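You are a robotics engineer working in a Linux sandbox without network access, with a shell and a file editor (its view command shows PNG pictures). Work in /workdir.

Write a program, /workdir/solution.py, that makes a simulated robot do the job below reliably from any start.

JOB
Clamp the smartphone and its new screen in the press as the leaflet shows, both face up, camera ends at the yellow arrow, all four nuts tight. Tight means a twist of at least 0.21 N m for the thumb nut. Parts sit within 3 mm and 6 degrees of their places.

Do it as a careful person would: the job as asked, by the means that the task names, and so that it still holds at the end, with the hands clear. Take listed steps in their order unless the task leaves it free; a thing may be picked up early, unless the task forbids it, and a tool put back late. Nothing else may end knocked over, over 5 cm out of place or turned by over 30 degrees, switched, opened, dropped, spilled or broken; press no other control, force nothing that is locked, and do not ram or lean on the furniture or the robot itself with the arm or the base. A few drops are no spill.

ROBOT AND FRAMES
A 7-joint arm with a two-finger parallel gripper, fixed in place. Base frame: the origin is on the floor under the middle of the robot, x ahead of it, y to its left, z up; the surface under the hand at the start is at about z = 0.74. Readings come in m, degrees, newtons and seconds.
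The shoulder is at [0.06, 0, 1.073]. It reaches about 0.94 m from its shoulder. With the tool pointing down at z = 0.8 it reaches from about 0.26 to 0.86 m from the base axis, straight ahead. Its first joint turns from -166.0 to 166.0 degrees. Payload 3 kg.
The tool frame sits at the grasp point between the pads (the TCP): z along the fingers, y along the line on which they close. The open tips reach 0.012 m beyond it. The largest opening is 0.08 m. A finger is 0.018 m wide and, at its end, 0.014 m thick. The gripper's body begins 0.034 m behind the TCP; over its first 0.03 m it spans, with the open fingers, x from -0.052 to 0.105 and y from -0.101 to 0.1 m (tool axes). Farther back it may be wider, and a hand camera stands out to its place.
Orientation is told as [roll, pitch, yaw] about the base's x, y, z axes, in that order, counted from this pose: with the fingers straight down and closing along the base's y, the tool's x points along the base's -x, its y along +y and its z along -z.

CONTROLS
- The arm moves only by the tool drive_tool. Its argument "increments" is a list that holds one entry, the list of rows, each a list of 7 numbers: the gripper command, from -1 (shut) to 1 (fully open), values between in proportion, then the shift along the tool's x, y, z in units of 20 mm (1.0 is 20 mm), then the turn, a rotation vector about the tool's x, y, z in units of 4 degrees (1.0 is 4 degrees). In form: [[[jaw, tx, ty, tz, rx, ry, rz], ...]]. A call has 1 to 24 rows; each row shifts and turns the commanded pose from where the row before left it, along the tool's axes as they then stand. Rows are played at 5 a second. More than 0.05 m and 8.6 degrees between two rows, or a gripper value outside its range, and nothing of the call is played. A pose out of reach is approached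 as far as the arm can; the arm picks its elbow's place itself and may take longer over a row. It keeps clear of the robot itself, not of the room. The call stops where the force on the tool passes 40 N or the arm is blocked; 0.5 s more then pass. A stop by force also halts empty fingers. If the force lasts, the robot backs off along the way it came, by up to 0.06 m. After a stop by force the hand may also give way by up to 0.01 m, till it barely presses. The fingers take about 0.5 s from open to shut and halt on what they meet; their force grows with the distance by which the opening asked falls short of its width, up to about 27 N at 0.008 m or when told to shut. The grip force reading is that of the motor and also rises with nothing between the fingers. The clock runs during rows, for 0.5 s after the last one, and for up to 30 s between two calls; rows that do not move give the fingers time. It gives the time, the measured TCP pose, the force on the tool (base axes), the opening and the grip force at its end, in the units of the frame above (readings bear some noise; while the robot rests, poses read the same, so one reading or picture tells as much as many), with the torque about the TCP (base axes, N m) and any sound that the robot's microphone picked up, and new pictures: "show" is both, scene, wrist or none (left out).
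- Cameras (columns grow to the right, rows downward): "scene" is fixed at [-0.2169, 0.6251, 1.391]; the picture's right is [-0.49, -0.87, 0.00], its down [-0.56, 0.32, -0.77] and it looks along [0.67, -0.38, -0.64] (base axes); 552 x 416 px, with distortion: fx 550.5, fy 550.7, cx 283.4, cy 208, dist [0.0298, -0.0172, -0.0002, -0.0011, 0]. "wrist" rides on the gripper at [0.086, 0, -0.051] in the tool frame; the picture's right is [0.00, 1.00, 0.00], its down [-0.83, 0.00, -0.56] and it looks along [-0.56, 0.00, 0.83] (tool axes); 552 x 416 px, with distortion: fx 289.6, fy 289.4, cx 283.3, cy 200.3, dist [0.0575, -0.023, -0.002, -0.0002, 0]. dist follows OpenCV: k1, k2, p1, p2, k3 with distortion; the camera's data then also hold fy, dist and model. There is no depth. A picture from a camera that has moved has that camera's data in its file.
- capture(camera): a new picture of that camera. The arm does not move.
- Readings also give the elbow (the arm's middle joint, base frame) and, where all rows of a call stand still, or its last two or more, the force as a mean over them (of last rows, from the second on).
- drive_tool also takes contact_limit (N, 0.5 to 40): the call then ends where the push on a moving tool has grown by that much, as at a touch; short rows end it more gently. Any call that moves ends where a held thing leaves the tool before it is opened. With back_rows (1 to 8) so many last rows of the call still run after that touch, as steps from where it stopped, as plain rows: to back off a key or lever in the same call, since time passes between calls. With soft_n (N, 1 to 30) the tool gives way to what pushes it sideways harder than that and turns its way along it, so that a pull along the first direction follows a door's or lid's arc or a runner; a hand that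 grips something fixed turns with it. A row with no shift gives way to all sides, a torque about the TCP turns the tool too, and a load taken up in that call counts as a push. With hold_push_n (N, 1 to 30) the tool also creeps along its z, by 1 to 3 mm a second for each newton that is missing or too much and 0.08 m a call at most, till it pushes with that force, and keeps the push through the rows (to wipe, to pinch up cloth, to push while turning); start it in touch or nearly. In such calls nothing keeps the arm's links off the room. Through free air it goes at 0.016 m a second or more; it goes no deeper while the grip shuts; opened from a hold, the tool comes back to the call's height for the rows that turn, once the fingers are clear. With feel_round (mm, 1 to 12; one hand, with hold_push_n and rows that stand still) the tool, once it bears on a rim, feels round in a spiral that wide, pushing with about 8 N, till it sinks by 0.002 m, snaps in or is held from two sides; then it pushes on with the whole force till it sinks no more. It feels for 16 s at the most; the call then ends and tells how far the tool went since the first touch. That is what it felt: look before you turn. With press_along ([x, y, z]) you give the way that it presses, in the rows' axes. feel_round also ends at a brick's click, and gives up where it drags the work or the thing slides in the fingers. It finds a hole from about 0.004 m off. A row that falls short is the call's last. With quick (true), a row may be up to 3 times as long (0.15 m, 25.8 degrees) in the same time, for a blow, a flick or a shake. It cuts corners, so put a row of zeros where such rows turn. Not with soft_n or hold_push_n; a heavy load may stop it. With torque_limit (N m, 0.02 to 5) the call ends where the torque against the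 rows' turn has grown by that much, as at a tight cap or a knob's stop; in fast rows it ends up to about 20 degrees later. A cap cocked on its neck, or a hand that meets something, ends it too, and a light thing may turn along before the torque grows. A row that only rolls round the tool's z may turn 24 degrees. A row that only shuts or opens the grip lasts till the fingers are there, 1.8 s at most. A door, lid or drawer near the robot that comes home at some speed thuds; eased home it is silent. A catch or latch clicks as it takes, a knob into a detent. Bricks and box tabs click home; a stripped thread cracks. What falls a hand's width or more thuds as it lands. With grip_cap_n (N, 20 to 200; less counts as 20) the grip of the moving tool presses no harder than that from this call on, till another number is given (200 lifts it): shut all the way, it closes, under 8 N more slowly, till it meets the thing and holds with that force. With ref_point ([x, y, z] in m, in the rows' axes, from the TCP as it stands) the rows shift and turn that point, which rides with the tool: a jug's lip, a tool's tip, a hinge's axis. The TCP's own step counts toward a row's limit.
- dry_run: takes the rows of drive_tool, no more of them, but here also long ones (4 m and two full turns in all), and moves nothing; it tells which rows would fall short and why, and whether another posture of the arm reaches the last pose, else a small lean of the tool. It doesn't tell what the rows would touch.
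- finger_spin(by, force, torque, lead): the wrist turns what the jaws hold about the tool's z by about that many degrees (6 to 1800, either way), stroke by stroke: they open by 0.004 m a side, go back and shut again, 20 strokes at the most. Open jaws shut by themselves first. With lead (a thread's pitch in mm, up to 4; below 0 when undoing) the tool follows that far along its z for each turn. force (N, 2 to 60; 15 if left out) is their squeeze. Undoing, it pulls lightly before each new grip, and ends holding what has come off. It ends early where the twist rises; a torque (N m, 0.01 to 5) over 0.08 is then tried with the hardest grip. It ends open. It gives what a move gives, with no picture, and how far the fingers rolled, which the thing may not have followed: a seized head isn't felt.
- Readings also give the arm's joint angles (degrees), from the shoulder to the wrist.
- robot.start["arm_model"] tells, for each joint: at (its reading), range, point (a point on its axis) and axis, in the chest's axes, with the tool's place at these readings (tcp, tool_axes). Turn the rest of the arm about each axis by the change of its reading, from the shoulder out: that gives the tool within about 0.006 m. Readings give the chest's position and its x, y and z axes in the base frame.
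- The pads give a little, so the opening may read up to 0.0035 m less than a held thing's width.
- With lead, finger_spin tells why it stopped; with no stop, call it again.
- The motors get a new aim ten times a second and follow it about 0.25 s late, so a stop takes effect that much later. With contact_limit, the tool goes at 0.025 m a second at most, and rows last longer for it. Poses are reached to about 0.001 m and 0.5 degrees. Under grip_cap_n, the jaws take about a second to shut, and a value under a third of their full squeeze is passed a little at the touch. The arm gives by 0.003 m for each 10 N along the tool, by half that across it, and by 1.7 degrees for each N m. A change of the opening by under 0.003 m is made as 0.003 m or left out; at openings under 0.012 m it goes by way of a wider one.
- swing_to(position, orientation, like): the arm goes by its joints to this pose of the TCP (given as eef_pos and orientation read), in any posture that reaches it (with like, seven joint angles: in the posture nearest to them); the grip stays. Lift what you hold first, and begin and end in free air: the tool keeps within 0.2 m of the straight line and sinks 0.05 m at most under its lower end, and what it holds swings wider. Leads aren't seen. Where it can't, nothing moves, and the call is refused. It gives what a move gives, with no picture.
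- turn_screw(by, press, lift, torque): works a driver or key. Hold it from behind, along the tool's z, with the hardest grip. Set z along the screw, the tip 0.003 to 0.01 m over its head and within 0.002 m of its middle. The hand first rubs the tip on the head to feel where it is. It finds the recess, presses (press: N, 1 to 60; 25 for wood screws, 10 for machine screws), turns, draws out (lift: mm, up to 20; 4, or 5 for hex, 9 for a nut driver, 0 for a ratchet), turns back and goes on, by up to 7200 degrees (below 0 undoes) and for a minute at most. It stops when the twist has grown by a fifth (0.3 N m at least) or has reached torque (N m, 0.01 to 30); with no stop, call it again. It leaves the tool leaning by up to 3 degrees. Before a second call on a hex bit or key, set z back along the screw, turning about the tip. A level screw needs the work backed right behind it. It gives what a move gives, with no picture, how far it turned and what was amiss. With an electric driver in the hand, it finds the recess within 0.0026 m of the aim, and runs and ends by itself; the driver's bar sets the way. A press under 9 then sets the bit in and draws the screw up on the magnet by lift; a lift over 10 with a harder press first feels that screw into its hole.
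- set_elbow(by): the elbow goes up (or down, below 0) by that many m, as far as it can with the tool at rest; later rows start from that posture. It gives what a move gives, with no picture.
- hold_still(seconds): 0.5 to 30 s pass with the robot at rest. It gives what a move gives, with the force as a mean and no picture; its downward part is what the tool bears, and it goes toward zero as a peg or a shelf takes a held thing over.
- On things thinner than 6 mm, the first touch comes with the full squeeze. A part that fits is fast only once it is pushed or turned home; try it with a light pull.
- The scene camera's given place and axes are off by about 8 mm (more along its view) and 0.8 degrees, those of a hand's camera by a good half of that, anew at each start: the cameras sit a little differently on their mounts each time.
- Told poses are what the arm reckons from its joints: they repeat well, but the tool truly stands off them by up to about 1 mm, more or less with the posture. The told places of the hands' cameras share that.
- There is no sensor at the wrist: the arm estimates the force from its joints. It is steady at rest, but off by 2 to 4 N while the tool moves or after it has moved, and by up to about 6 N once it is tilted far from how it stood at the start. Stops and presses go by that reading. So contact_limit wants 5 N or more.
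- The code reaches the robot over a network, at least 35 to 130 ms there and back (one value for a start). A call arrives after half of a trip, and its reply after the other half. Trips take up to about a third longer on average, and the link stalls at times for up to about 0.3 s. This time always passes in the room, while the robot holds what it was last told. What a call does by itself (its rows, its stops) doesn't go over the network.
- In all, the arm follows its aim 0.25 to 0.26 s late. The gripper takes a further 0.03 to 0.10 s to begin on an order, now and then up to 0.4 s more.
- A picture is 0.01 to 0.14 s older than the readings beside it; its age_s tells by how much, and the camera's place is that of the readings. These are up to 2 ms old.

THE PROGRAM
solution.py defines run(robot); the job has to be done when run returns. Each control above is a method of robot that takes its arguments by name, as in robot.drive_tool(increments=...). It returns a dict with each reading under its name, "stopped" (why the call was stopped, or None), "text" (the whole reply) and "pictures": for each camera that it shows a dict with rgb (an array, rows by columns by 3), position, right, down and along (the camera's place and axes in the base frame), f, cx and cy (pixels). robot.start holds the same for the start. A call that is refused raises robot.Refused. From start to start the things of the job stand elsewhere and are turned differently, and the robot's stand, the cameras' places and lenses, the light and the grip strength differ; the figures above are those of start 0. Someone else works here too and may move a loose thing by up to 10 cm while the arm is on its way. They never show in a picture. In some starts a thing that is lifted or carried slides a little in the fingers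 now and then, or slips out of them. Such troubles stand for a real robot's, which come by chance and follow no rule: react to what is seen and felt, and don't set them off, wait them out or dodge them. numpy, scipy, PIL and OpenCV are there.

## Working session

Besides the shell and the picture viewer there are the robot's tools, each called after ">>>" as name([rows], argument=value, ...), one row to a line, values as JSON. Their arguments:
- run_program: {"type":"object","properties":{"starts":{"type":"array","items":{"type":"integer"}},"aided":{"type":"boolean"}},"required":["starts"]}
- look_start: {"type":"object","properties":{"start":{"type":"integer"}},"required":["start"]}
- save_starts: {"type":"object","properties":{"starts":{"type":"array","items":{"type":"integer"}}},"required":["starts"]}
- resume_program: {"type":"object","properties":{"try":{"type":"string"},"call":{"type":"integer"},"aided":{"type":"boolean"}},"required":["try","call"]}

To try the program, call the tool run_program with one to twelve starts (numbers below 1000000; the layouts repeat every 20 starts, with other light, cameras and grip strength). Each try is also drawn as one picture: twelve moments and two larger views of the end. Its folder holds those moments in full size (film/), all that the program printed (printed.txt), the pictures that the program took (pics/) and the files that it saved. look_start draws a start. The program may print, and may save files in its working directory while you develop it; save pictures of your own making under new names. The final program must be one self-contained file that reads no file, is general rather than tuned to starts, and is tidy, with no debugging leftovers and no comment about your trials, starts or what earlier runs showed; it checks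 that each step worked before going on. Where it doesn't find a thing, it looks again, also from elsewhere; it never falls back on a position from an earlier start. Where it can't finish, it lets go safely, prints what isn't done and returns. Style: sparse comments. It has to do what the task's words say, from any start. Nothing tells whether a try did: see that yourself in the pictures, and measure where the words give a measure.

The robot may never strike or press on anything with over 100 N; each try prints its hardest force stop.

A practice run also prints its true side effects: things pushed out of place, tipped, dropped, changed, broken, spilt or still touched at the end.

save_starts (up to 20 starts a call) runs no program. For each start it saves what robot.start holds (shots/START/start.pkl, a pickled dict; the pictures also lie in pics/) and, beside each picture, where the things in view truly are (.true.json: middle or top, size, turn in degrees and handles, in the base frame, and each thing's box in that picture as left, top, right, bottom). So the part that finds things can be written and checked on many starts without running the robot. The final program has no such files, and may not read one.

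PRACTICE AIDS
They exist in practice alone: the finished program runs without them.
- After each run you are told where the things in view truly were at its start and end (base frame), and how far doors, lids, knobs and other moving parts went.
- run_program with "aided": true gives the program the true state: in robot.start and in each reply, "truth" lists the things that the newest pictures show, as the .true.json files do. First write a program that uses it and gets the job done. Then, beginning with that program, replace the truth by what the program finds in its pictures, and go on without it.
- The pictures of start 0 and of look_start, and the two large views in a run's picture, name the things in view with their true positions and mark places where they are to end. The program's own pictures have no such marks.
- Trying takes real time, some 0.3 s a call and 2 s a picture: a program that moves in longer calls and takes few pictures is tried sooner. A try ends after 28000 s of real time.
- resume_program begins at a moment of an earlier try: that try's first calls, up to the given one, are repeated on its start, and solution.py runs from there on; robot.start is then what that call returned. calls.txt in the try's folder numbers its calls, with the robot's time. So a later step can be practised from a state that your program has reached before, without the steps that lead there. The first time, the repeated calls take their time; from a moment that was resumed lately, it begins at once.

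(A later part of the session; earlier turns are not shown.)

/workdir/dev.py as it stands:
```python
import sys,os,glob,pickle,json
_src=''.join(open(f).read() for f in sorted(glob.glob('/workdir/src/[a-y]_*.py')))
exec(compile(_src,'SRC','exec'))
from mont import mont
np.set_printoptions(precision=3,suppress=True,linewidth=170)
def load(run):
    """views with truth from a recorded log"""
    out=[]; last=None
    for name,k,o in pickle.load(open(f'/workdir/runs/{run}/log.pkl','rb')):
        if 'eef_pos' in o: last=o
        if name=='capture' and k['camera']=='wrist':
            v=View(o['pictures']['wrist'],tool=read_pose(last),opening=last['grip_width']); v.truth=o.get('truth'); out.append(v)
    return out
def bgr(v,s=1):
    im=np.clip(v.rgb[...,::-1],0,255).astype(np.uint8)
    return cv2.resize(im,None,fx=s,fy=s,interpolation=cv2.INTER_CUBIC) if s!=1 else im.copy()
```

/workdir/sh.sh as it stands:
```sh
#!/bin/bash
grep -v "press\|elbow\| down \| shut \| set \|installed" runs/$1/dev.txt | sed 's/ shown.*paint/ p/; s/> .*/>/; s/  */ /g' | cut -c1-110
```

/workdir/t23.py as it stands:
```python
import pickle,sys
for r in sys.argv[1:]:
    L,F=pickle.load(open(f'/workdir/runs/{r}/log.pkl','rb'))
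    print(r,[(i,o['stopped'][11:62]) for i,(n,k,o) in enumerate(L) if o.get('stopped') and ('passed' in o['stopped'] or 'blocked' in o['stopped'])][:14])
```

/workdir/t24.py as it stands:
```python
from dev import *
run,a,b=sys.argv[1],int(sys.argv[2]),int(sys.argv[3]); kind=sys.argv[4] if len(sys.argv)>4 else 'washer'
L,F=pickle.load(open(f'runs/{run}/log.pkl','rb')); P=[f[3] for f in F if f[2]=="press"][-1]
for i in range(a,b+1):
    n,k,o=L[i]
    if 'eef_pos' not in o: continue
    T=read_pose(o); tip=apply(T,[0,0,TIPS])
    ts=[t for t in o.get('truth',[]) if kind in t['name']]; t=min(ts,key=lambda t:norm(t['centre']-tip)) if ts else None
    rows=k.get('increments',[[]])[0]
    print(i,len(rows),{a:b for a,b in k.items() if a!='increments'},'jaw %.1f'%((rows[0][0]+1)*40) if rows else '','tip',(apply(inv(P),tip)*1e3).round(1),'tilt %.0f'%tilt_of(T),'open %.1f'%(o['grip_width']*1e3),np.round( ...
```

>>> run_program(starts=[150,151,152,153,154,155,156,157,159,160,161,162], aided=true)

```text
start 150: the program ran to its end; ended at 647 s after 432 calls; force stops 0; side effects: none; picture: runs/052_start150/film.png
truly, at the start (base frame, m): end fence middle [0.31, 0.337, 0.75], turned 126.0 degrees; end fence middle [0.514, 0.21, 0.75], turned -46.0 degrees; red silicone pad middle [0.422, 0.628, 0.753], turned -49.0 degrees; open smartphone middle [0.355, 0.57, 0.754], turned -49.0 degrees; new screen middle [0.287, 0.512, 0.752], turned -49.0 degrees; green foam pad middle [0.737, 0.27, 0.753], turned -46.0 degrees; pressure block middle [0.673, 0.208, 0.755], turned -46.0 degrees; clamp bar middle [0.379, 0.266, 0.745], turned 70.0 degrees; clamp bar middle [0.426, 0.353, 0.745], turned 48.0 degrees; washer middle [0.184, 0.507, 0.752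], turned -49.0 degrees; washer middle [0.211, 0.475, 0.752], turned -49.0 degrees; washer middle [0.238, 0.443, 0.752], turned -49.0 degrees; washer middle [0.265, 0.411, 0.752], turned -49.0 degrees; thumb nut middle [0.594, 0.289, 0.747], turned -34.0 degrees; thumb nut middle [0.622, 0.114, 0.751], turned -46.0 degrees; thumb nut middle [0.471, 0.143, 0.747], turned 86.0 degrees
truly, at the end (base frame, m): end fence middle [0.47, 0.473, 0.766], turned 135.0 degrees; end fence middle [0.565, 0.379, 0.766], turned -45.0 degrees; red silicone pad middle [0.518, 0.426, 0.758], turned -45.0 degrees; open smartphone middle [0.518, 0.426, 0.763], turned -45.0 degrees; new screen middle [0.518, 0.426, 0.768], turned -45.0 degrees; green foam pad middle [0.518, 0.427, 0.771], turned -45.0 degrees; pressure block middle [0.518, 0.426, 0.777], turned -45.0 degrees; clamp bar middle [0.491, 0.453, 0.786], turned -45.0 degrees; clamp bar middle [0.544, 0.399, 0.786], turned -45.0 degrees; washer middle [0.455, 0.417, 0.792], turned -79.0 degrees; washer middle [0.58, 0.434, 0.792], turned -79.0 degrees; washer middle [0.527, 0.488, 0.792], turned -80.0 degrees; washer middle [0.509, 0.363, 0.792], turned -79.0 degrees; thumb nut middle [0.509, 0.364, 0.806], turned -35.0 degrees; thumb nut middle [0.58, 0.434, 0.806], turned -17.0 degrees; thumb nut middle [0.526, 0.488, 0.806], turned 119.0 degrees
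Done: the press is assembled, and the nuts take 0 N m.
troubles: [['139', 'the arm stopped on its way (stopped in row 16: t'], ['181', 'the arm stopped on its way (stopped in row 8: th'], ['231', "the bar isn't where it was"]]
calls 433 real 789 robot 646.8

start 151: the program ran to its end; ended at 686 s after 410 calls; force stops 1, the hardest at 42 N; side effects: none; picture: runs/052_start151/film.png
truly, at the start (base frame, m): end fence middle [0.311, 0.345, 0.75], turned 127.0 degrees; end fence middle [0.395, 0.219, 0.75], turned -53.0 degrees; red silicone pad middle [0.363, 0.607, 0.753], turned -47.0 degrees; open smartphone middle [0.297, 0.546, 0.754], turned -47.0 degrees; new screen middle [0.232, 0.486, 0.752], turned -47.0 degrees; green foam pad middle [0.707, 0.261, 0.753], turned -42.0 degrees; pressure block middle [0.648, 0.195, 0.755], turned -42.0 degrees; clamp bar middle [0.355, 0.257, 0.745], turned 132.0 degrees; clamp bar middle [0.431, 0.328, 0.745], turned -138.0 degrees; washer middle [0.129, 0.477, 0.752], turned -47.0 degrees; washer middle [0.157, 0.446, 0.752], turned -47.0 degrees; washer middle [0.186, 0.415, 0.752], turned -47.0 degrees; washer middle [0.214, 0.384, 0.752], turned -47.0 degrees; thumb nut middle [0.527, 0.154, 0.751], turned -70.0 degrees; thumb nut middle [0.612, 0.077, 0.751], turned 34.0 degrees; thumb nut middle [0.505, 0.052, 0.751], turned 68.0 degrees
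truly, at the end (base frame, m): end fence middle [0.435, 0.438, 0.766], turned 135.0 degrees; end fence middle [0.529, 0.344, 0.766], turned -45.0 degrees; red silicone pad middle [0.482, 0.39, 0.758], turned -45.0 degrees; open smartphone middle [0.481, 0.391, 0.763], turned -45.0 degrees; new screen middle [0.482, 0.392, 0.768], turned -45.0 degrees; green foam pad middle [0.482, 0.392, 0.771], turned -45.0 degrees; pressure block middle [0.482, 0.391, 0.777], turned -45.0 degrees; clamp bar middle [0.455, 0.418, 0.786], turned 135.0 degrees; clamp bar middle [0.51, 0.364, 0.786], turned 136.0 degrees; washer middle [0.49, 0.453, 0.792], turned -76.0 degrees; washer middle [0.421, 0.382, 0.792], turned -78.0 degrees; washer middle [0.545, 0.399, 0.792], turned -77.0 degrees; washer middle [0.473, 0.329, 0.792], turned -83.0 degrees; thumb nut middle [0.42, 0.382, 0.806], turned -38.0 degrees; thumb nut middle [0.491, 0.453, 0.806], turned 65.0 degrees; thumb nut middle [0.544, 0.399, 0.806], turned 102.0 degrees
Done: the press is assembled, and the nuts take 0 N m.
troubles: [['47', "the fence isn't where it was"]]
calls 411 real 900 robot 686.3

start 152: the program ran to its end; ended at 533 s after 385 calls; force stops 0; side effects: none; picture: runs/052_start152/film.png
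truly, at the start (base frame, m): end fence middle [0.366, 0.345, 0.75], turned -62.0 degrees; end fence middle [0.511, 0.157, 0.75], turned -47.0 degrees; red silicone pad middle [0.441, 0.62, 0.753], turned -42.0 degrees; open smartphone middle [0.381, 0.555, 0.754], turned -42.0 degrees; new screen middle [0.321, 0.489, 0.752], turned -42.0 degrees; green foam pad middle [0.787, 0.245, 0.753], turned -46.0 degrees; pressure block middle [0.723, 0.184, 0.755], turned -46.0 degrees; clamp bar middle [0.404, 0.2, 0.745], turned 47.0 degrees; clamp bar middle [0.441, 0.266, 0.745], turned 46.0 degrees; washer middle [0.219, 0.471, 0.752], turned -42.0 degrees; washer middle [0.25, 0.442, 0.752], turned -42.0 degrees; washer middle [0.281, 0.414, 0.752], turned -42.0 degrees; washer middle [0.312, 0.386, 0.752], turned -42.0 degrees; thumb nut middle [0.581, 0.238, 0.747], turned 173.0 degrees; thumb nut middle [0.649, 0.105, 0.751], turned 23.0 degrees; thumb nut middle [0.541, 0.076, 0.75], turned -68.0 degrees
truly, at the end (base frame, m): end fence middle [0.506, 0.438, 0.766], turned 135.0 degrees; end fence middle [0.6, 0.343, 0.766], turned -45.0 degrees; red silicone pad middle [0.553, 0.39, 0.758], turned -45.0 degrees; open smartphone middle [0.553, 0.39, 0.763], turned -45.0 degrees; new screen middle [0.553, 0.39, 0.768], turned -45.0 degrees; green foam pad middle [0.553, 0.391, 0.771], turned -45.0 degrees; pressure block middle [0.553, 0.392, 0.777], turned -45.0 degrees; clamp bar middle [0.58, 0.363, 0.786], turned -45.0 degrees; clamp bar middle [0.526, 0.418, 0.786], turned -45.0 degrees; washer middle [0.491, 0.381, 0.792], turned -72.0 degrees; washer middle [0.615, 0.398, 0.792], turned -72.0 degrees; washer middle [0.561, 0.452, 0.792], turned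 -72.0 degrees; washer middle [0.544, 0.327, 0.792], turned -75.0 degrees; thumb nut middle [0.491, 0.382, 0.806], turned -153.0 degrees; thumb nut middle [0.615, 0.399, 0.806], turned 59.0 degrees; thumb nut middle [0.544, 0.328, 0.806], turned -36.0 degrees
Done: the press is assembled, and the nuts take 0 N m.
troubles: []
calls 386 real 679 robot 532.5

start 153: the program ran to its end; ended at 494 s after 361 calls; force stops 0; side effects: none; picture: runs/052_start153/film.png
truly, at the start (base frame, m): end fence middle [0.174, 0.548, 0.75], turned -127.0 degrees; end fence middle [0.456, 0.135, 0.75], turned -35.0 degrees; red silicone pad middle [0.426, 0.558, 0.753], turned -51.0 degrees; open smartphone middle [0.357, 0.502, 0.754], turned -51.0 degrees; new screen middle [0.288, 0.446, 0.752], turned -51.0 degrees; green foam pad middle [0.748, 0.236, 0.753], turned -41.0 degrees; pressure block middle [0.69, 0.168, 0.755], turned -41.0 degrees; clamp bar middle [0.377, 0.206, 0.745], turned 17.0 degrees; clamp bar middle [0.428, 0.308, 0.745], turned 45.0 degrees; washer middle [0.185, 0.443, 0.752], turned -51.0 degrees; washer middle [0.211, 0.41, 0.752], turned -51.0 degrees; washer middle [0.238, 0.378, 0.752], turned -51.0 degrees; washer middle [0.264, 0.345, 0.752], turned -51.0 degrees; thumb nut middle [0.56, 0.203, 0.747], turned 25.0 degrees; thumb nut middle [0.614, 0.053, 0.751], turned -38.0 degrees; thumb nut middle [0.509, 0.051, 0.75], turned -52.0 degrees
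truly, at the end (base frame, m): end fence middle [0.47, 0.402, 0.766], turned 135.0 degrees; end fence middle [0.565, 0.307, 0.766], turned -45.0 degrees; red silicone pad middle [0.517, 0.355, 0.758], turned -45.0 degrees; open smartphone middle [0.517, 0.355, 0.763], turned -45.0 degrees; green foam pad middle [0.517, 0.354, 0.771], turned -45.0 degrees; pressure block middle [0.518, 0.355, 0.777], turned -45.0 degrees; clamp bar middle [0.49, 0.383, 0.786], turned -45.0 degrees; clamp bar middle [0.544, 0.327, 0.786], turned -45.0 degrees; washer middle [0.525, 0.418, 0.792], turned -81.0 degrees; washer middle [0.58, 0.363, 0.792], turned -81.0 degrees; thumb nut middle [0.526, 0.417, 0.806], turned 53.0 degrees; thumb nut middle [0.455, 0.346, 0.806], turned -11.0 degrees; thumb nut middle [0.509, 0.293, 0.806], turned -32.0 degrees; thumb nut middle [0.58, 0.363, 0.806], turned -99.0 degrees; parts mat middle [0.666, 0.14, 0.745], turned -41.0 degrees; leaflet middle [0.72, 0.52, 0.873], turned -40.0 degrees
Done: the press is assembled, and the nuts take 0 N m.
troubles: []
calls 362 real 625 robot 493.8

start 154: the program ran to its end; ended at 517 s after 378 calls; force stops 0; side effects: none; picture: runs/052_start154/film.png
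truly, at the start (base frame, m): end fence middle [0.144, 0.648, 0.75], turned 90.0 degrees; end fence middle [0.443, 0.267, 0.75], turned -45.0 degrees; red silicone pad middle [0.373, 0.645, 0.753], turned -50.0 degrees; open smartphone middle [0.305, 0.587, 0.754], turned -50.0 degrees; new screen middle [0.237, 0.529, 0.752], turned -50.0 degrees; green foam pad middle [0.672, 0.338, 0.753], turned -45.0 degrees; pressure block middle [0.609, 0.275, 0.755], turned -45.0 degrees; clamp bar middle [0.312, 0.308, 0.745], turned 60.0 degrees; clamp bar middle [0.39, 0.345, 0.745], turned 28.0 degrees; washer middle [0.134, 0.524, 0.752], turned -50.0 degrees; washer middle [0.161, 0.492, 0.752], turned -50.0 degrees; washer middle [0.189, 0.46, 0.752], turned -50.0 degrees; washer middle [0.216, 0.428, 0.752], turned -50.0 degrees; thumb nut middle [0.492, 0.247, 0.751], turned 122.0 degrees; thumb nut middle [0.593, 0.204, 0.751], turned 134.0 degrees; thumb nut middle [0.435, 0.173, 0.751], turned 1.0 degrees
truly, at the end (base frame, m): end fence middle [0.529, 0.414, 0.766], turned -45.0 degrees; end fence middle [0.435, 0.508, 0.766], turned 135.0 degrees; red silicone pad middle [0.482, 0.461, 0.758], turned -45.0 degrees; open smartphone middle [0.482, 0.461, 0.763], turned -45.0 degrees; green foam pad middle [0.482, 0.461, 0.771], turned -45.0 degrees; pressure block middle [0.482, 0.462, 0.777], turned -45.0 degrees; clamp bar middle [0.456, 0.488, 0.786], turned -45.0 degrees; clamp bar middle [0.509, 0.434, 0.786], turned -45.0 degrees; washer middle [0.491, 0.523, 0.792], turned -81.0 degrees; washer middle [0.544, 0.469, 0.792], turned -81.0 degrees; thumb nut middle [0.491, 0.523, 0.806], turned 153.0 degrees; thumb nut middle [0.42, 0.453, 0.806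], turned 163.0 degrees; thumb nut middle [0.544, 0.47, 0.806], turned 31.0 degrees; thumb nut middle [0.474, 0.399, 0.806], turned 57.0 degrees; parts mat middle [0.583, 0.249, 0.745], turned -45.0 degrees; leaflet middle [0.71, 0.599, 0.873], turned -47.0 degrees
Done: the press is assembled, and the nuts take 0 N m.
troubles: []
calls 379 real 664 robot 517.2

start 155: the program ran to its end; ended at 580 s after 398 calls; force stops 0; side effects: none; picture: runs/052_start155/film.png
truly, at the start (base frame, m): end fence middle [0.17, 0.566, 0.75], turned 128.0 degrees; end fence middle [0.383, 0.258, 0.75], turned 35.0 degrees; red silicone pad middle [0.417, 0.574, 0.753], turned -46.0 degrees; open smartphone middle [0.353, 0.512, 0.754], turned -46.0 degrees; new screen middle [0.289, 0.451, 0.752], turned -46.0 degrees; green foam pad middle [0.762, 0.286, 0.753], turned -42.0 degrees; pressure block middle [0.702, 0.22, 0.755], turned -42.0 degrees; clamp bar middle [0.658, 0.429, 0.745], turned -129.0 degrees; clamp bar middle [0.481, 0.199, 0.745], turned 112.0 degrees; washer middle [0.186, 0.439, 0.752], turned -46.0 degrees; washer middle [0.215, 0.409, 0.752], turned -46.0 degrees; washer middle [0.245, 0.379, 0.752], turned -46.0 degrees; washer middle [0.274, 0.348, 0.752], turned -46.0 degrees; thumb nut middle [0.633, 0.153, 0.751], turned 59.0 degrees; thumb nut middle [0.757, 0.101, 0.747], turned -45.0 degrees; thumb nut middle [0.639, 0.043, 0.751], turned 117.0 degrees
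truly, at the end (base frame, m): end fence middle [0.506, 0.438, 0.766], turned 135.0 degrees; end fence middle [0.6, 0.344, 0.766], turned -45.0 degrees; red silicone pad middle [0.553, 0.39, 0.758], turned -45.0 degrees; open smartphone middle [0.553, 0.39, 0.763], turned -45.0 degrees; new screen middle [0.553, 0.391, 0.768], turned -45.0 degrees; green foam pad middle [0.553, 0.392, 0.771], turned -45.0 degrees; pressure block middle [0.554, 0.391, 0.777], turned -45.0 degrees; clamp bar middle [0.58, 0.364, 0.786], turned 135.0 degrees; clamp bar middle [0.527, 0.417, 0.786], turned 135.0 degrees; washer middle [0.561, 0.453, 0.792], turned -76.0 degrees; washer middle [0.615, 0.399, 0.792], turned -78.0 degrees; thumb nut middle [0.491, 0.382, 0.806], turned 90.0 degrees; thumb nut middle [0.561, 0.453, 0.806], turned 15.0 degrees; thumb nut middle [0.615, 0.399, 0.806], turned 146.0 degrees; thumb nut middle [0.544, 0.328, 0.806], turned 113.0 degrees; parts mat middle [0.678, 0.192, 0.745], turned -42.0 degrees
Done: the press is assembled, and the nuts take 0 N m.
troubles: []
calls 399 real 739 robot 579.5

start 156: the program ran to its end; ended at 908 s after 537 calls; force stops 0; side effects: none; picture: runs/052_start156/film.png
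truly, at the start (base frame, m): end fence middle [0.198, 0.634, 0.75], turned 160.0 degrees; end fence middle [0.496, 0.256, 0.75], turned -58.0 degrees; red silicone pad middle [0.434, 0.645, 0.753], turned -43.0 degrees; open smartphone middle [0.374, 0.58, 0.754], turned -43.0 degrees; new screen middle [0.313, 0.515, 0.752], turned -43.0 degrees; green foam pad middle [0.777, 0.338, 0.753], turned -42.0 degrees; pressure block middle [0.718, 0.272, 0.755], turned -42.0 degrees; clamp bar middle [0.402, 0.316, 0.745], turned 12.0 degrees; clamp bar middle [0.477, 0.38, 0.745], turned 46.0 degrees; washer middle [0.211, 0.498, 0.752], turned -43.0 degrees; washer middle [0.242, 0.469, 0.752], turned -43.0 degrees; washer middle [0.272, 0.44, 0.752], turned -43.0 degrees; washer middle [0.303, 0.412, 0.752], turned -43.0 degrees; thumb nut middle [0.563, 0.306, 0.747], turned 91.0 degrees; thumb nut middle [0.688, 0.21, 0.751], turned 93.0 degrees; thumb nut middle [0.55, 0.187, 0.751], turned -47.0 degrees
truly, at the end (base frame, m): end fence middle [0.505, 0.508, 0.766], turned 135.0 degrees; end fence middle [0.6, 0.414, 0.766], turned -45.0 degrees; red silicone pad middle [0.553, 0.461, 0.758], turned -45.0 degrees; open smartphone middle [0.552, 0.461, 0.763], turned -45.0 degrees; green foam pad middle [0.552, 0.46, 0.771], turned -45.0 degrees; pressure block middle [0.554, 0.46, 0.777], turned -45.0 degrees; clamp bar middle [0.526, 0.488, 0.786], turned -45.0 degrees; clamp bar middle [0.579, 0.435, 0.786], turned -45.0 degrees; washer middle [0.491, 0.453, 0.792], turned -73.0 degrees; washer middle [0.615, 0.47, 0.792], turned -73.0 degrees; washer middle [0.545, 0.4, 0.792], turned -83.0 degrees; washer middle [0.561, 0.523, 0.792], turned -44.0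 degrees; thumb nut middle [0.544, 0.399, 0.806], turned 91.0 degrees; thumb nut middle [0.491, 0.453, 0.806], turned 121.0 degrees; thumb nut middle [0.615, 0.47, 0.806], turned -18.0 degrees; thumb nut middle [0.561, 0.523, 0.806], turned 24.0 degrees
Done: the press is assembled, and the nuts take 0 N m.
troubles: [['31', "the fence isn't where it was"], ['116', 'the arm stopped on its way (stopped in row 14: t'], ['157', 'the arm stopped on its way (stopped in row 10: t'], ['183', 'the arm stopped on its way (stopped in row 10: t'], ['285', 'the arm stopped on its way (stopped in row 14: t'], ['448', 'the arm stopped on its way (stopped in row 13: t'], ['478', 'the arm stopped on its way (stopped in row 14: t']]
calls 538 real 1054 robot 907.6

start 157: the program ran to its end; ended at 508 s after 380 calls; force stops 0; side effects: none; picture: runs/052_start157/film.png
truly, at the start (base frame, m): end fence middle [0.351, 0.357, 0.75], turned 131.0 degrees; end fence middle [0.453, 0.368, 0.75], turned 50.0 degrees; red silicone pad middle [0.427, 0.617, 0.753], turned -45.0 degrees; open smartphone middle [0.364, 0.554, 0.754], turned -45.0 degrees; new screen middle [0.301, 0.491, 0.752], turned -45.0 degrees; green foam pad middle [0.762, 0.294, 0.753], turned -47.0 degrees; pressure block middle [0.697, 0.234, 0.755], turned -47.0 degrees; clamp bar middle [0.349, 0.258, 0.745], turned 48.0 degrees; clamp bar middle [0.455, 0.279, 0.745], turned 54.0 degrees; washer middle [0.198, 0.478, 0.752], turned -45.0 degrees; washer middle [0.228, 0.448, 0.752], turned -45.0 degrees; washer middle [0.258, 0.419, 0.752], turned -45.0 degrees; washer middle [0.287, 0.389, 0.752], turned -45.0 degrees; thumb nut middle [0.588, 0.19, 0.751], turned 3.0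 degrees; thumb nut middle [0.682, 0.054, 0.747], turned -5.0 degrees; thumb nut middle [0.588, 0.111, 0.751], turned -168.0 degrees
truly, at the end (base frame, m): end fence middle [0.6, 0.344, 0.766], turned -45.0 degrees; end fence middle [0.506, 0.438, 0.766], turned 135.0 degrees; red silicone pad middle [0.552, 0.391, 0.758], turned -45.0 degrees; open smartphone middle [0.553, 0.39, 0.763], turned -45.0 degrees; new screen middle [0.553, 0.391, 0.768], turned -45.0 degrees; green foam pad middle [0.554, 0.391, 0.771], turned -45.0 degrees; pressure block middle [0.553, 0.39, 0.777], turned -45.0 degrees; clamp bar middle [0.526, 0.418, 0.786], turned -45.0 degrees; clamp bar middle [0.58, 0.364, 0.786], turned -45.0 degrees; washer middle [0.562, 0.453, 0.792], turned -76.0 degrees; washer middle [0.49, 0.382, 0.792], turned -75.0 degrees; washer middle [0.615, 0.399, 0.792], turned -74.0 degrees; washer middle [0.544, 0.329, 0.792], turned -75.0 degrees; thumb nut middle [0.491, 0.382, 0.806], turned 34.0 degrees; thumb nut middle [0.544, 0.328, 0.806], turned 23.0 degrees; thumb nut middle [0.615, 0.399, 0.806], turned -136.0 degrees
Done: the press is assembled, and the nuts take 0 N m.
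troubles: []
calls 381 real 648 robot 507.9

start 159: the program ran to its end; ended at 712 s after 432 calls; force stops 0; side effects: none; picture: runs/052_start159/film.png
truly, at the start (base frame, m): end fence middle [0.133, 0.637, 0.75], turned 45.0 degrees; end fence middle [0.42, 0.339, 0.75], turned -138.0 degrees; red silicone pad middle [0.422, 0.716, 0.753], turned -45.0 degrees; open smartphone middle [0.36, 0.653, 0.754], turned -45.0 degrees; new screen middle [0.297, 0.591, 0.752], turned -45.0 degrees; green foam pad middle [0.786, 0.41, 0.753], turned -43.0 degrees; pressure block middle [0.726, 0.344, 0.755], turned -43.0 degrees; clamp bar middle [0.464, 0.395, 0.745], turned 54.0 degrees; clamp bar middle [0.466, 0.483, 0.745], turned -151.0 degrees; washer middle [0.194, 0.577, 0.752], turned -45.0 degrees; washer middle [0.224, 0.547, 0.752], turned -45.0 degrees; washer middle [0.253, 0.518, 0.752], turned -45.0 degrees; washer middle [0.283, 0.488, 0.752], turned -45.0 degrees; thumb nut middle [0.522, 0.407, 0.747], turned -132.0 degrees; thumb nut middle [0.666, 0.267, 0.751], turned -25.0 degrees; thumb nut middle [0.562, 0.345, 0.747], turned -64.0 degrees
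truly, at the end (base frame, m): end fence middle [0.599, 0.485, 0.766], turned -45.0 degrees; end fence middle [0.505, 0.579, 0.766], turned 135.0 degrees; red silicone pad middle [0.552, 0.532, 0.758], turned -45.0 degrees; open smartphone middle [0.553, 0.532, 0.763], turned -45.0 degrees; new screen middle [0.552, 0.532, 0.768], turned -45.0 degrees; green foam pad middle [0.552, 0.532, 0.771], turned -45.0 degrees; pressure block middle [0.552, 0.531, 0.777], turned -45.0 degrees; clamp bar middle [0.526, 0.558, 0.786], turned -46.0 degrees; clamp bar middle [0.579, 0.505, 0.786], turned 135.0 degrees; washer middle [0.614, 0.54, 0.792], turned -73.0 degrees; washer middle [0.562, 0.594, 0.792], turned -74.0 degrees; thumb nut middle [0.615, 0.54, 0.806], turned -131.0 degrees; thumb nut middle [0.561, 0.594, 0.806], turned 6.0 degrees; thumb nut middle [0.544, 0.47, 0.806], turned -63.0 degrees; thumb nut middle [0.491, 0.523, 0.806], turned 6.0 degrees; parts mat middle [0.701, 0.317, 0.745], turned -43.0 degrees
Done: the press is assembled, and the nuts take 0 N m.
troubles: [['46', "the fence isn't where it was"]]
calls 433 real 940 robot 711.9

start 160: the program ran to its end; ended at 511 s after 374 calls; force stops 0; side effects: none; picture: runs/052_start160/film.png
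truly, at the start (base frame, m): end fence middle [0.357, 0.329, 0.75], turned -104.0 degrees; end fence middle [0.441, 0.267, 0.75], turned -166.0 degrees; red silicone pad middle [0.402, 0.572, 0.753], turned -46.0 degrees; open smartphone middle [0.337, 0.51, 0.754], turned -46.0 degrees; new screen middle [0.273, 0.449, 0.752], turned -46.0 degrees; green foam pad middle [0.747, 0.238, 0.753], turned -50.0 degrees; pressure block middle [0.679, 0.18, 0.755], turned -50.0 degrees; clamp bar middle [0.388, 0.125, 0.745], turned 38.0 degrees; clamp bar middle [0.305, 0.246, 0.745], turned 52.0 degrees; washer middle [0.17, 0.438, 0.752], turned -46.0 degrees; washer middle [0.199, 0.408, 0.752], turned -46.0 degrees; washer middle [0.228, 0.377, 0.752], turned -46.0 degrees; washer middle [0.257, 0.347, 0.752], turned -46.0 degrees; thumb nut middle [0.466, 0.184, 0.747], turned 141.0 degrees; thumb nut middle [0.576, 0.098, 0.751], turned 144.0 degrees; thumb nut middle [0.517, 0.124, 0.751], turned 127.0 degrees
truly, at the end (base frame, m): end fence middle [0.471, 0.402, 0.766], turned 135.0 degrees; end fence middle [0.565, 0.308, 0.766], turned -45.0 degrees; red silicone pad middle [0.518, 0.355, 0.758], turned -45.0 degrees; open smartphone middle [0.517, 0.355, 0.763], turned -45.0 degrees; new screen middle [0.519, 0.355, 0.768], turned -45.0 degrees; green foam pad middle [0.518, 0.356, 0.771], turned -45.0 degrees; pressure block middle [0.518, 0.355, 0.777], turned -45.0 degrees; clamp bar middle [0.491, 0.382, 0.786], turned -45.0 degrees; clamp bar middle [0.545, 0.329, 0.786], turned -45.0 degrees; washer middle [0.526, 0.418, 0.792], turned -77.0 degrees; washer middle [0.58, 0.364, 0.792], turned -76.0 degrees; thumb nut middle [0.58, 0.363, 0.806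], turned 137.0 degrees; thumb nut middle [0.526, 0.417, 0.806], turned 171.0 degrees; thumb nut middle [0.509, 0.293, 0.806], turned 159.0 degrees; thumb nut middle [0.455, 0.346, 0.806], turned 89.0 degrees; parts mat middle [0.651, 0.156, 0.745], turned -50.0 degrees
Done: the press is assembled, and the nuts take 0 N m.
troubles: []
calls 375 real 636 robot 511.2

start 161: the program ran to its end; ended at 517 s after 375 calls; force stops 0; side effects: none; picture: runs/052_start161/film.png
truly, at the start (base frame, m): end fence middle [0.296, 0.438, 0.75], turned 137.0 degrees; end fence middle [0.382, 0.262, 0.75], turned 129.0 degrees; red silicone pad middle [0.359, 0.677, 0.753], turned -43.0 degrees; open smartphone middle [0.299, 0.612, 0.754], turned -43.0 degrees; new screen middle [0.238, 0.547, 0.752], turned -43.0 degrees; green foam pad middle [0.682, 0.344, 0.753], turned -36.0 degrees; pressure block middle [0.63, 0.272, 0.755], turned -36.0 degrees; clamp bar middle [0.312, 0.321, 0.745], turned 83.0 degrees; clamp bar middle [0.441, 0.339, 0.745], turned 63.0 degrees; washer middle [0.136, 0.529, 0.752], turned -43.0 degrees; washer middle [0.167, 0.501, 0.752], turned -43.0 degrees; washer middle [0.198, 0.472, 0.752], turned -43.0 degrees; washer middle [0.229, 0.444, 0.752], turned -43.0 degrees; thumb nut middle [0.526, 0.238, 0.751], turned -167.0 degrees; thumb nut middle [0.577, 0.173, 0.751], turned -115.0 degrees; thumb nut middle [0.426, 0.22, 0.747], turned -146.0 degrees
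truly, at the end (base frame, m): end fence middle [0.529, 0.414, 0.766], turned -45.0 degrees; end fence middle [0.435, 0.509, 0.766], turned 135.0 degrees; red silicone pad middle [0.482, 0.46, 0.758], turned -45.0 degrees; open smartphone middle [0.482, 0.462, 0.763], turned -45.0 degrees; new screen middle [0.481, 0.462, 0.768], turned -45.0 degrees; green foam pad middle [0.483, 0.461, 0.771], turned -45.0 degrees; pressure block middle [0.482, 0.462, 0.777], turned -45.0 degrees; clamp bar middle [0.456, 0.489, 0.786], turned -45.0 degrees; clamp bar middle [0.509, 0.434, 0.786], turned -45.0 degrees; washer middle [0.491, 0.524, 0.792], turned -72.0 degrees; washer middle [0.544, 0.469, 0.792], turned -65.0 degrees; thumb nut middle [0.491, 0.523, 0.806], turned -135.0 degrees; thumb nut middle [0.42, 0.453, 0.806], turned -83.0 degrees; thumb nut middle [0.544, 0.47, 0.806], turned -149.0 degrees; thumb nut middle [0.474, 0.399, 0.806], turned 152.0 degrees; parts mat middle [0.608, 0.242, 0.745], turned -36.0 degrees
Done: the press is assembled, and the nuts take 0 N m.
troubles: []
calls 376 real 650 robot 517.3

start 162: the program ran to its end; ended at 614 s after 421 calls; force stops 0; side effects: none; picture: runs/052_start162/film.png
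truly, at the start (base frame, m): end fence middle [0.095, 0.623, 0.75], turned -60.0 degrees; end fence middle [0.345, 0.348, 0.75], turned 75.0 degrees; red silicone pad middle [0.341, 0.648, 0.753], turned -46.0 degrees; open smartphone middle [0.277, 0.586, 0.754], turned -46.0 degrees; new screen middle [0.213, 0.524, 0.752], turned -46.0 degrees; green foam pad middle [0.664, 0.265, 0.753], turned -46.0 degrees; pressure block middle [0.6, 0.203, 0.755], turned -46.0 degrees; clamp bar middle [0.305, 0.269, 0.745], turned 67.0 degrees; clamp bar middle [0.562, 0.426, 0.745], turned -141.0 degrees; washer middle [0.111, 0.512, 0.752], turned -46.0 degrees; washer middle [0.14, 0.482, 0.752], turned -46.0 degrees; washer middle [0.169, 0.452, 0.752], turned -46.0 degrees; washer middle [0.199, 0.422, 0.752], turned -46.0 degrees; thumb nut middle [0.476, 0.266, 0.747], turned -31.0 degrees; thumb nut middle [0.48, 0.128, 0.751], turned -68.0 degrees; thumb nut middle [0.396, 0.226, 0.747], turned 147.0 degrees
truly, at the end (base frame, m): end fence middle [0.494, 0.379, 0.766], turned -45.0 degrees; end fence middle [0.4, 0.473, 0.766], turned 135.0 degrees; red silicone pad middle [0.447, 0.426, 0.758], turned -45.0 degrees; open smartphone middle [0.447, 0.425, 0.763], turned -45.0 degrees; new screen middle [0.447, 0.426, 0.768], turned -45.0 degrees; green foam pad middle [0.447, 0.426, 0.771], turned -45.0 degrees; pressure block middle [0.448, 0.426, 0.777], turned -45.0 degrees; clamp bar middle [0.42, 0.453, 0.786], turned -45.0 degrees; clamp bar middle [0.473, 0.399, 0.786], turned 135.0 degrees; washer middle [0.384, 0.417, 0.792], turned -76.0 degrees; washer middle [0.455, 0.488, 0.792], turned -76.0 degrees; washer middle [0.438, 0.363, 0.792],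 turned -75.0 degrees; washer middle [0.509, 0.434, 0.792], turned -76.0 degrees; thumb nut middle [0.438, 0.363, 0.806], turned -31.0 degrees; thumb nut middle [0.385, 0.417, 0.806], turned -33.0 degrees; thumb nut middle [0.509, 0.434, 0.806], turned 146.0 degrees
Done: the press is assembled, and the nuts take 0 N m.
troubles: [['221', 'no bar was found']]
calls 422 real 746 robot 614.0
```

```bash
cd /workdir && python3 t23.py 052_start151; for r in 151 156 159; do echo "# $r"; ./sh.sh 052_start$r | grep "fence\|look\|slide\|room" | awk '$1<110' | grep -v "pad\|phone" | head -22; done; echo; ./sh.sh 052_start150 | grep "found bar\|^2[23][0-9] " | tail -12
```

```text
052_start151 [(187, 'row 7: the force on the tool passed its limit at 42')]
# 151
25 found fence <[308.6 350.1 741.7] yaw -53.4 tilt 1.5 sup 0.82 p 1.00>
25 found fence <[398.4 214.4 742.5] yaw 125.9 tilt 1.5 sup 0.79 p 1.00>
27 look <[307.5 348.8 740.9] yaw -52.8 tilt 0.6 sup 0.89 p 1.00>
29 look <[307.7 348.5 741. ] yaw -52.9 tilt 1.2 sup 0.88 p 1.00>
29 == fence [ 0.1 31. 15. 0. 0. 0. 17. -72. 0. 0. ]
45 look <[397.7 213.9 741. ] yaw 126.6 tilt 1.0 sup 0.88 p 1.00>
47 look <[397.7 214. 741. ] yaw 126.6 tilt 1.2 sup 0.00 p 1.00>
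47 TROUBLE the fence isn't where it was
59 found fence <[426.4 130.3 742.7] yaw 126.0 tilt 0.5 sup 0.86 p 1.00>
61 look <[425.7 128.2 741.2] yaw 126.1 tilt 0.4 sup 0.86 p 1.00>
63 look <[425.8 128.5 740.7] yaw 126.1 tilt 0.8 sup 0.85 p 1.00>
63 == fence [ 0.2 31. 15. 0. 0. 0. 17. 72. 0. 0. ]
78 look <[364. 605.7 752. ] yaw 132.6 tilt 0.3 sup 0.96 p 1.00>
80 look <[364. 605.8 751.5] yaw 132.6 tilt 0.3 sup 0.96 p 1.00>
98 look <[298.2 545.5 752. ] yaw -47.4 tilt 0.1 sup 0.90 p 1.00>
100 look <[298.5 545.6 751.8] yaw -47.4 tilt 0.4 sup 0.88 p 1.00>
# 156
26 found fence <[498.6 251.1 740.8] yaw 122.0 tilt 0.4 sup 0.96 p 1.00>
26 found fence <[192.4 635.7 740.7] yaw -20.0 tilt 0.3 sup 0.95 p 1.00>
28 look <[192.7 635.5 740.4] yaw -20.1 tilt 0.8 sup 0.95 p 1.00>
31 look <[192.8 635.5 740.4] yaw -20.1 tilt 1.0 sup 0.00 p 1.00>
31 TROUBLE the fence isn't where it was
43 found fence <[498.6 251.3 740.6] yaw 122.1 tilt 0.6 sup 0.96 p 1.00>
43 found fence <[ 93.8 643.8 740.7] yaw -9.6 tilt 0.2 sup 0.96 p 1.00>
45 look <[ 93.8 643.1 740.4] yaw -9.7 tilt 0.7 sup 0.95 p 1.00>
47 look <[ 94.1 643.3 739.9] yaw -9.7 tilt 0.8 sup 0.88 p 1.00>
47 == fence [ 0. 31. 15. 0. 0. 0. 17. -72. 0. 0.]
67 look <[499.7 251.1 740. ] yaw 122.1 tilt 0.6 sup 0.94 p 1.00>
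69 look <[499.6 251.3 739.9] yaw 122.1 tilt 1.0 sup 0.87 p 1.00>
69 == fence [ 0. 31. 15. 0. 0. 0. 17. 72. 0. 0.]
85 look <[434.3 644.6 750.7] yaw -43.2 tilt 0.3 sup 0.99 p 1.00>
87 look <[434.3 644.6 750.8] yaw -43.2 tilt 0.1 sup 0.98 p 1.00>
107 look <[373.8 579.7 750.8] yaw -43.2 tilt 0.5 sup 0.96 p 1.00>
# 159
26 found fence <[137.4 640.5 741.5] yaw -134.4 tilt 0.3 sup 0.80 p 1.00>
26 found fence <[416.7 334.9 740.3] yaw 42.2 tilt 0.5 sup 0.80 p 1.00>
28 look <[416.6 335.2 740.8] yaw 42.4 tilt 0.6 sup 0.89 p 1.00>
30 look <[416.7 335.6 740.4] yaw 42.4 tilt 0.3 sup 0.89 p 1.00>
30 == fence [ 0.5 31. 15. 0. 0. 0. 17. -72. -0. 0. ]
44 look <[137.8 640.7 741.5] yaw -134.3 tilt 0.7 sup 0.88 p 1.00>
46 look <[137.9 640.7 741.5] yaw -134.3 tilt 0.7 sup 0.00 p 1.00>
46 TROUBLE the fence isn't where it was
59 found fence on its ears <[164.1 704.4 735.4] yaw 45.8 tilt 1.7 sup 0.90 p 0.90>
59 found fence on its ears <[389.3 648.5 742.3] yaw 46.3 tilt 7.3 sup 0.67 p 0.70>
61 look <[161.2 706.7 741.3] yaw -134.0 tilt 0.4 sup 0.93 p 1.00>
64 look <[161.2 707.2 740.5] yaw -134.3 tilt 0.5 sup 0.84 p 1.00>
64 == fence [ 0.6 31. 15. 0. 0. 0. 17. 72. 0. 0. ]
82 look <[422.6 716.5 751.7] yaw -44.9 tilt 0.5 sup 0.99 p 1.00>
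84 look <[422.5 716.7 751. ] yaw -44.8 tilt 0.2 sup 0.95 p 1.00>
104 look <[359.6 653.7 751.5] yaw -44.8 tilt 0.2 sup 0.92 p 1.00>
106 look <[359.5 653.8 751.7] yaw -44.8 tilt 0.1 sup 0.88 p 1.00>

27 found bar <[425.8 353.1 740.8] yaw 47.8 tilt 1.6 sup 0.76 p 1.00>
153 found bar <[378.6 266.6 740.5] yaw 69.7 tilt 0.8 sup 0.77 p 1.00>
153 found bar <[427.3 352.2 742.8] yaw 47.8 tilt 1.9 sup 0.77 p 1.00>
195 found bar <[378.6 266.6 740.7] yaw 69.9 tilt 0.4 sup 0.79 p 1.00>
195 found bar <[426.7 349.9 735.8] yaw 47.8 tilt 4.1 sup 0.87 p 1.00>
222 held <[490.6 452.4 826.2] yaw -45.0 tilt 0.7 sup 0.67 p 1.00>
222 slid <[490.6 452.4 826.2] yaw -45.0 tilt 0.7 sup 0.67 p 1.00>
227 seated <[491.3 453.1 780. ] yaw -44.9 tilt 0.3 sup 0.65 p 1.00>
229 look <[426.2 352.5 741.1] yaw 47.6 tilt 0.8 sup 0.87 p 1.00>
231 look <[426.3 352.4 741.3] yaw 47.6 tilt 0.9 sup 0.01 p 1.00>
231 TROUBLE the bar isn't where it was
243 found bar <[402.1 268.8 739.8] yaw 48.9 tilt 4.6 sup 0.78 p 1.00>
```

```bash
cd /workdir && awk '$1>=125 && $1<=200' runs/052_start151/dev.txt | grep -v "found\|press" | cut -c1-150; python3 t24.py 052_start151 183 190
```

```text
125 held <[482.4 390.2 791.2] yaw -45.1 tilt 0.3 sup 0.83 shown 0.93 paint 1.00> 0.0577 [ 0.18 -0.25 -0.31 -2.05 -3.65  0.49]
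128 set 0.0033 [ 0.82  0.61  3.33 -1.35 -4.49  2.16] False
131 seated <[483.  389.8 768.8] yaw -45.5 tilt 0.2 sup 0.81 shown 1.00 paint 1.00> [ 0.5   0.41  1.36 -4.23  0.12 -6.63]
132 elbow [0.2441, 0.099, 1.3239] [19.4, 25.9, 23.1, 121.9, -19.0, 35.0, -78.9] each, approached as far as the arm can: row 1 chest position: [0.0002,
134 look <[707.8 259.4 751.3] yaw -42.2 tilt 0.1 sup 0.97 shown 1.00 paint 1.00> green pad
136 look <[707.8 259.3 751.5] yaw -42.2 tilt 0.3 sup 0.95 shown 1.00 paint 1.00> green pad
136 == green pad [ 0.1 71.   5.   0.   0.   0.  11.   0.   0.  13. ]
142 down None [0.21 0.   0.73 0.   0.   1.91]
143 shut 0.0577 41.5 [ 0.21 -0.1   0.53  0.    0.   -3.33]
144 held <[707.7 259.2 751.4] yaw -42.2 tilt 0.2 sup 0.96 shown 0.85 paint 1.00> 0.0577 [-0.02  0.1   0.09 -1.38 -3.19  0.69]
146 held <[483.7 390.1 791.9] yaw -45.1 tilt 0.2 sup 0.88 shown 0.85 paint 1.00> 0.0577 [-0.05 -0.38 -0.39 -0.89 -1.46  0.35]
152 set 0.0025 [-0.15  0.62  2.52 -1.99 -1.64 -0.73] False
155 seated <[482.9 389.6 769.8] yaw -45.2 tilt 0.4 sup 0.91 shown 1.00 paint 1.00> [ 0.42  0.23  0.38  4.08  6.39 -2.07]
156 elbow [0.246, 0.097, 1.3229] [18.6, 26.2, 23.7, 121.6, -17.7, 35.3, -79.9] each, approached as far as the arm can: row 1 chest position: [0.0002, 
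158 look <[648.3 193.3 752.4] yaw -42.2 tilt 0.1 sup 0.98 shown 1.00 paint 1.00> block
160 look <[648.1 193.5 752. ] yaw -42.2 tilt 0.1 sup 0.95 shown 1.00 paint 1.00> block
160 == block [ 0.1 71.   8.   0.   0.   0.  12.   0.   0.  17. ]
164 down None [-0.27 -0.   -0.88  0.11 -2.47 -4.86]
165 shut 0.0587 42.0 [-0.47 -0.1  -0.78 -1.18 -1.29 -4.86]
166 held <[647.8 193.4 751.9] yaw -42.3 tilt 0.2 sup 0.99 shown 0.70 paint 0.85> 0.0587 [-0.09  0.25  0.1  -0.28 -4.11  0.5 ]
168 held <[481.5 389.9 791.6] yaw -44.7 tilt 0.2 sup 0.89 shown 0.69 paint 0.95> 0.0587 [-0.26  0.32  0.32 -2.64  1.85  0.6 ]
174 set 0.0018 [-0.03  0.08  1.79  0.37  4.69 -0.84] False
177 seated <[482.1 389.3 774.1] yaw -45.2 tilt 0.1 sup 0.86 shown 1.00 paint 1.00> [-0.47 -0.03  0.63 -1.44 -2.02 -1.45]
178 elbow [0.2439, 0.099, 1.3243] [19.5, 26.0, 22.9, 121.6, -17.1, 35.5, -80.2] each, approached as far as the arm can: row 1 chest position: [0.0002,
180 look <[430.9 327.5 741.4] yaw 41.9 tilt 4.5 sup 0.86 shown 1.00 paint 1.00> bar
182 look <[431.3 327.9 740. ] yaw 42.2 tilt 4.4 sup 0.80 shown 1.00 paint 1.00> bar
182 == bar None
182 slide [   7.31  -80.71    6.22   26.33 -101.65    6.22] 5.0
190 elbow [0.238, 0.0659, 1.3389] [10.7, 21.7, 22.8, 142.8, -31.1, 14.2, -160.6] n: row 1 chest position: [0.0002, -0.0001, 1.073] chest axes: [[1.0, 
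193 look <[355.2 255.9 740.2] yaw -48.5 tilt 0.8 sup 0.88 shown 1.00 paint 1.00> bar
195 look <[355.1 255.8 740.5] yaw -48.5 tilt 0.8 sup 0.87 shown 1.00 paint 1.00> bar
195 == bar [  0.2  34.    8.5   0.    0.    0.   13.5 -38.    0.   25. ]
197 down None [ 0.56 -0.28  0.03  6.08 -1.62 -4.28]
198 shut 0.0212 41.8 [ 0.66 -0.18  0.23  7.24 -2.93 -4.28]
199 held <[355.4 255.4 740.8] yaw -48.5 tilt 0.2 sup 0.84 shown 0.75 paint 1.00> 0.0212 [ 0.06 -0.44 -0.37  1.14 -3.68  0.5 ]
183 24 {} jaw 30.0 tip [  8.7 -87.6  33.5] tilt 2 open 29.7 [-1. -1.  0.]  (array([-186., -193.,   -5.]), 0)
184 7 {} jaw 30.0 tip [  8.2 -79.1  18.8] tilt 5 open 29.7 [ 0. -0.  1.]  (array([-186., -193.,   -5.]), 0)
185 1 {} jaw 30.0 tip [  8.1 -79.1  18.8] tilt 5 open 29.7 [ 0. -0.  0.]  (array([-186., -193.,   -5.]), 0)
186 1 {} jaw 30.0 tip [  7.6 -79.1  19.3] tilt 5 open 29.7 [ 0. -1.  1.]  (array([-186., -193.,   -5.]), 0)
187 7 {'contact_limit': 7} jaw 30.0 tip [  6.7 -79.   -5.9] tilt 5 open 29.7 [0. 0. 1.] 7: the force on the tool passed its limit at 42 N (the  (array([-186., -193.,   -5.]), 0)
188 10 {'hold_push_n': 6, 'press_along': [-0.08715574274765817, -0.0, 0.9961946980917455]} jaw 30.0 tip [ 26.3 -99.5  -6. ] tilt 5 open 29.4 [0. 2. 5.]  (array([-186., -193.,   -5.]), 0)
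189 3 {} jaw 30.0 tip [  26.4 -100.4   31.5] tilt 5 open 29.7 [ 0.  0. -0.]  (array([-186., -193.,   -5.]), 0)
190 0 {'by': 0.15}  tip [  26.  -100.1   31.3] tilt 5 open 29.7 [-0.  0. -0.]  (array([-186., -193.,   -5.]), 0)
```

```bash
cd /workdir && python3 t23.py $(ls runs | awk -F_ '$1>=30') 2>&1 | grep -v "\[\]" | sed 's/the force on the tool passed its limit at//g' | cut -c1-200
```

```text
031_start70 [(1298, 'row 2:  15')]
031_start72 [(561, 'row 1:  11')]
031_start84 [(1008, 'row 7: the arm was blocked (forearm on something ou'), (1025, 'row 1: the arm was blocked; the commanded pose is n'), (1026, 'row 3: the arm was blocked; the commanded pose is n')
034_start90 [(952, 'row 13: the arm was blocked; the commanded pose is '), (1266, 'row 13: the arm was blocked; the commanded pose is ')]
034_start97 [(1591, 'row 1:  40')]
037_start90 [(97, 'row 19: the arm was blocked; the commanded pose is ')]
039_start122 [(98, 'row 1:  50')]
039_start125 [(2, 'row 19:  1')]
047_start132 [(187, 'row 4:  40')]
048_start138 [(130, 'row 24:  2'), (148, 'row 24:  1'), (197, 'row 24:  4')]
052_start151 [(187, 'row 7:  42')]
```

```bash
cd /workdir && for r in runs/0[34]*; do l=$(grep " pull " $r/dev.txt 2>/dev/null | tail -1 | cut -c1-110); [ -n "$l" ] && echo "$(basename $r) n=$(grep -c ' pull ' $r/dev.txt) grip=$(grep ' shut ' $r/dev.txt | tail -1 | awk '{print $4}') $l"; done
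```

```text
039_start122 n=2 grip=40.7 676 pull 0.0975 [32.75 28.46 30.82 29.32] [54.25 42.75 48.75 49.75]
039_start123 n=4 grip=41.2 966 pull 0.079 [33.03 25.96 27.1  38.24] [57.6 47.1 53.1 52.1]
039_start125 n=2 grip=26.0 677 pull -0.0845 [16.38 16.09 18.59 16.95] [34.95 28.45 25.45 31.95]
039_start126 n=2 grip=32.8 659 pull 0.1515 [14.92 19.64 16.71 25.78] [30.85 35.85 25.35 35.35]
```

```bash
cd /workdir && for r in runs/0[345]*; do grep ' shut ' $r/dev.txt 2>/dev/null | awk '{if($4>m)m=$4}END{if(m)print int(m)}'; done | sort -n | uniq -c | awk '{printf "%s:%s ",$2,$1}'; echo; cat t21.py; python3 t21.py 039_start125
```

```text
20:1 21:3 22:4 23:7 24:1 25:1 26:1 27:1 28:1 29:3 31:5 33:6 34:3 35:2 37:3 38:1 39:2 40:1 41:5 42:2 43:2 44:3 45:1 
from dev import *
for run in sys.argv[1:]:
    L,F=pickle.load(open(f'/workdir/runs/{run}/log.pkl','rb'))
    seqs=[];cur=[];idle=[]
    for i,(n,k,o) in enumerate(L):
        if n=='drive_tool' and len(k['increments'][0])==2 and abs(abs(k['increments'][0][0][6])-.625)<.01:
            (cur if o['grip_width']<.03 else idle).append((o['torque'][2],o['grip_width'],o['grasp_force']))
        elif cur: seqs.append(np.array(cur)); cur=[]
    idle=np.array(idle)[:,0]; print(run,'idle',idle.mean().round(3),idle.std().round(3),len(idle))
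    for s in seqs[-8:]: print(((s[:,0]-idle.mean())*100).round().astype(int),((s[:,1]-.027)*1e4).round().astype(int),s[:,2].mean().round(1))
039_start125 idle -0.084 0.046 40
[ 0  4 14 15 23 31 21 17 17  8 10 -1  6 18] [ 0  0  0  0  0  0  0  0  0  3  3  0 -3 -3] 25.9
[15  9 -1 26 27 25 17  8 -5 17 21 16  8  0] [ 3  3 -3 -3  0  3  3  3 -3 -3  0  3  3  3] 25.9
[24 34 23 35 30 29 18 29 19 13  1 -2 14 13] [-3 -3 -3 -3 -3 -3 -3  0  0  3  3 -3 -3 -3] 25.9
[ 16  10 -12  18  24  20  17   7   2  11  32  13  26   6] [ 3  3 -3 -3 -3  0  3  3  0 -3 -3  3  3  3] 25.9
[-4 11  7 30 37 12 13  5 16 31 32 11 14  8] [-3 -3 -3 -3  0  3  3  0 -3 -3  0  3  3  0] 25.9
[14 14 -5 26 25 19 20 13  2 30 20 28 10  3] [ 3  0 -3 -3  0  3  3  0 -3 -3  0  3  3  3] 26.0
[ 5 27 24 22 21 26 17 16  7  2 24 24 26 13] [-3 -3 -3 -3 -3  0  3  3  0 -3 -3  0  3  3] 25.9
[21  6  3 18 31 22 10 18  3 17 32 20 20 10] [ 3  3  0 -3 -3  0  3  3  0 -3 -3  0  3  3] 26.0
```

```bash
cd /workdir && for r in runs/0*; do m=$(grep ' shut ' $r/dev.txt 2>/dev/null | awk '{if($4>m)m=$4}END{if(m)print m}'); [ -n "$m" ] && echo "$m $(basename $r) $(grep -c ' pull \| spin ' $r/dev.txt)"; done | sort -n | head -30 | tr '\n' ';'; grep -h " shut " runs/00*_start0/dev.txt | head -2
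```

```text
[0.1 008_start20 0;20.4 052_start154 0;21.2 052_start153 0;21.5 048_start141 0;21.5 052_start162 0;22.2 036_start104 0;22.3 032_start72 0;22.4 034_start104 0;22.6 015_start32 8;22.6 016_start41 0;22.9 033_start72 0;23.1 038_start90 0;23.3 052_start152 0;23.4 034_start90 0;23.4 037_start90 0;23.5 020_start42 0;23.5 021_start59 0;23.5 031_start72 0;23.5 052_start156 0;23.6 051_start158 0;23.7 024_start59 0;23.8 025_start59 22;24.5 048_start139 0;25.2 025_start64 0;25.5 052_start157 0;26.4 039_start125 22;27.0 046_start122 0;27.2 015_start22 0;27.7 015_start27 8;28.4 052_start161 0;grep: runs/00*_start0/dev.txt: No such file or directory
```

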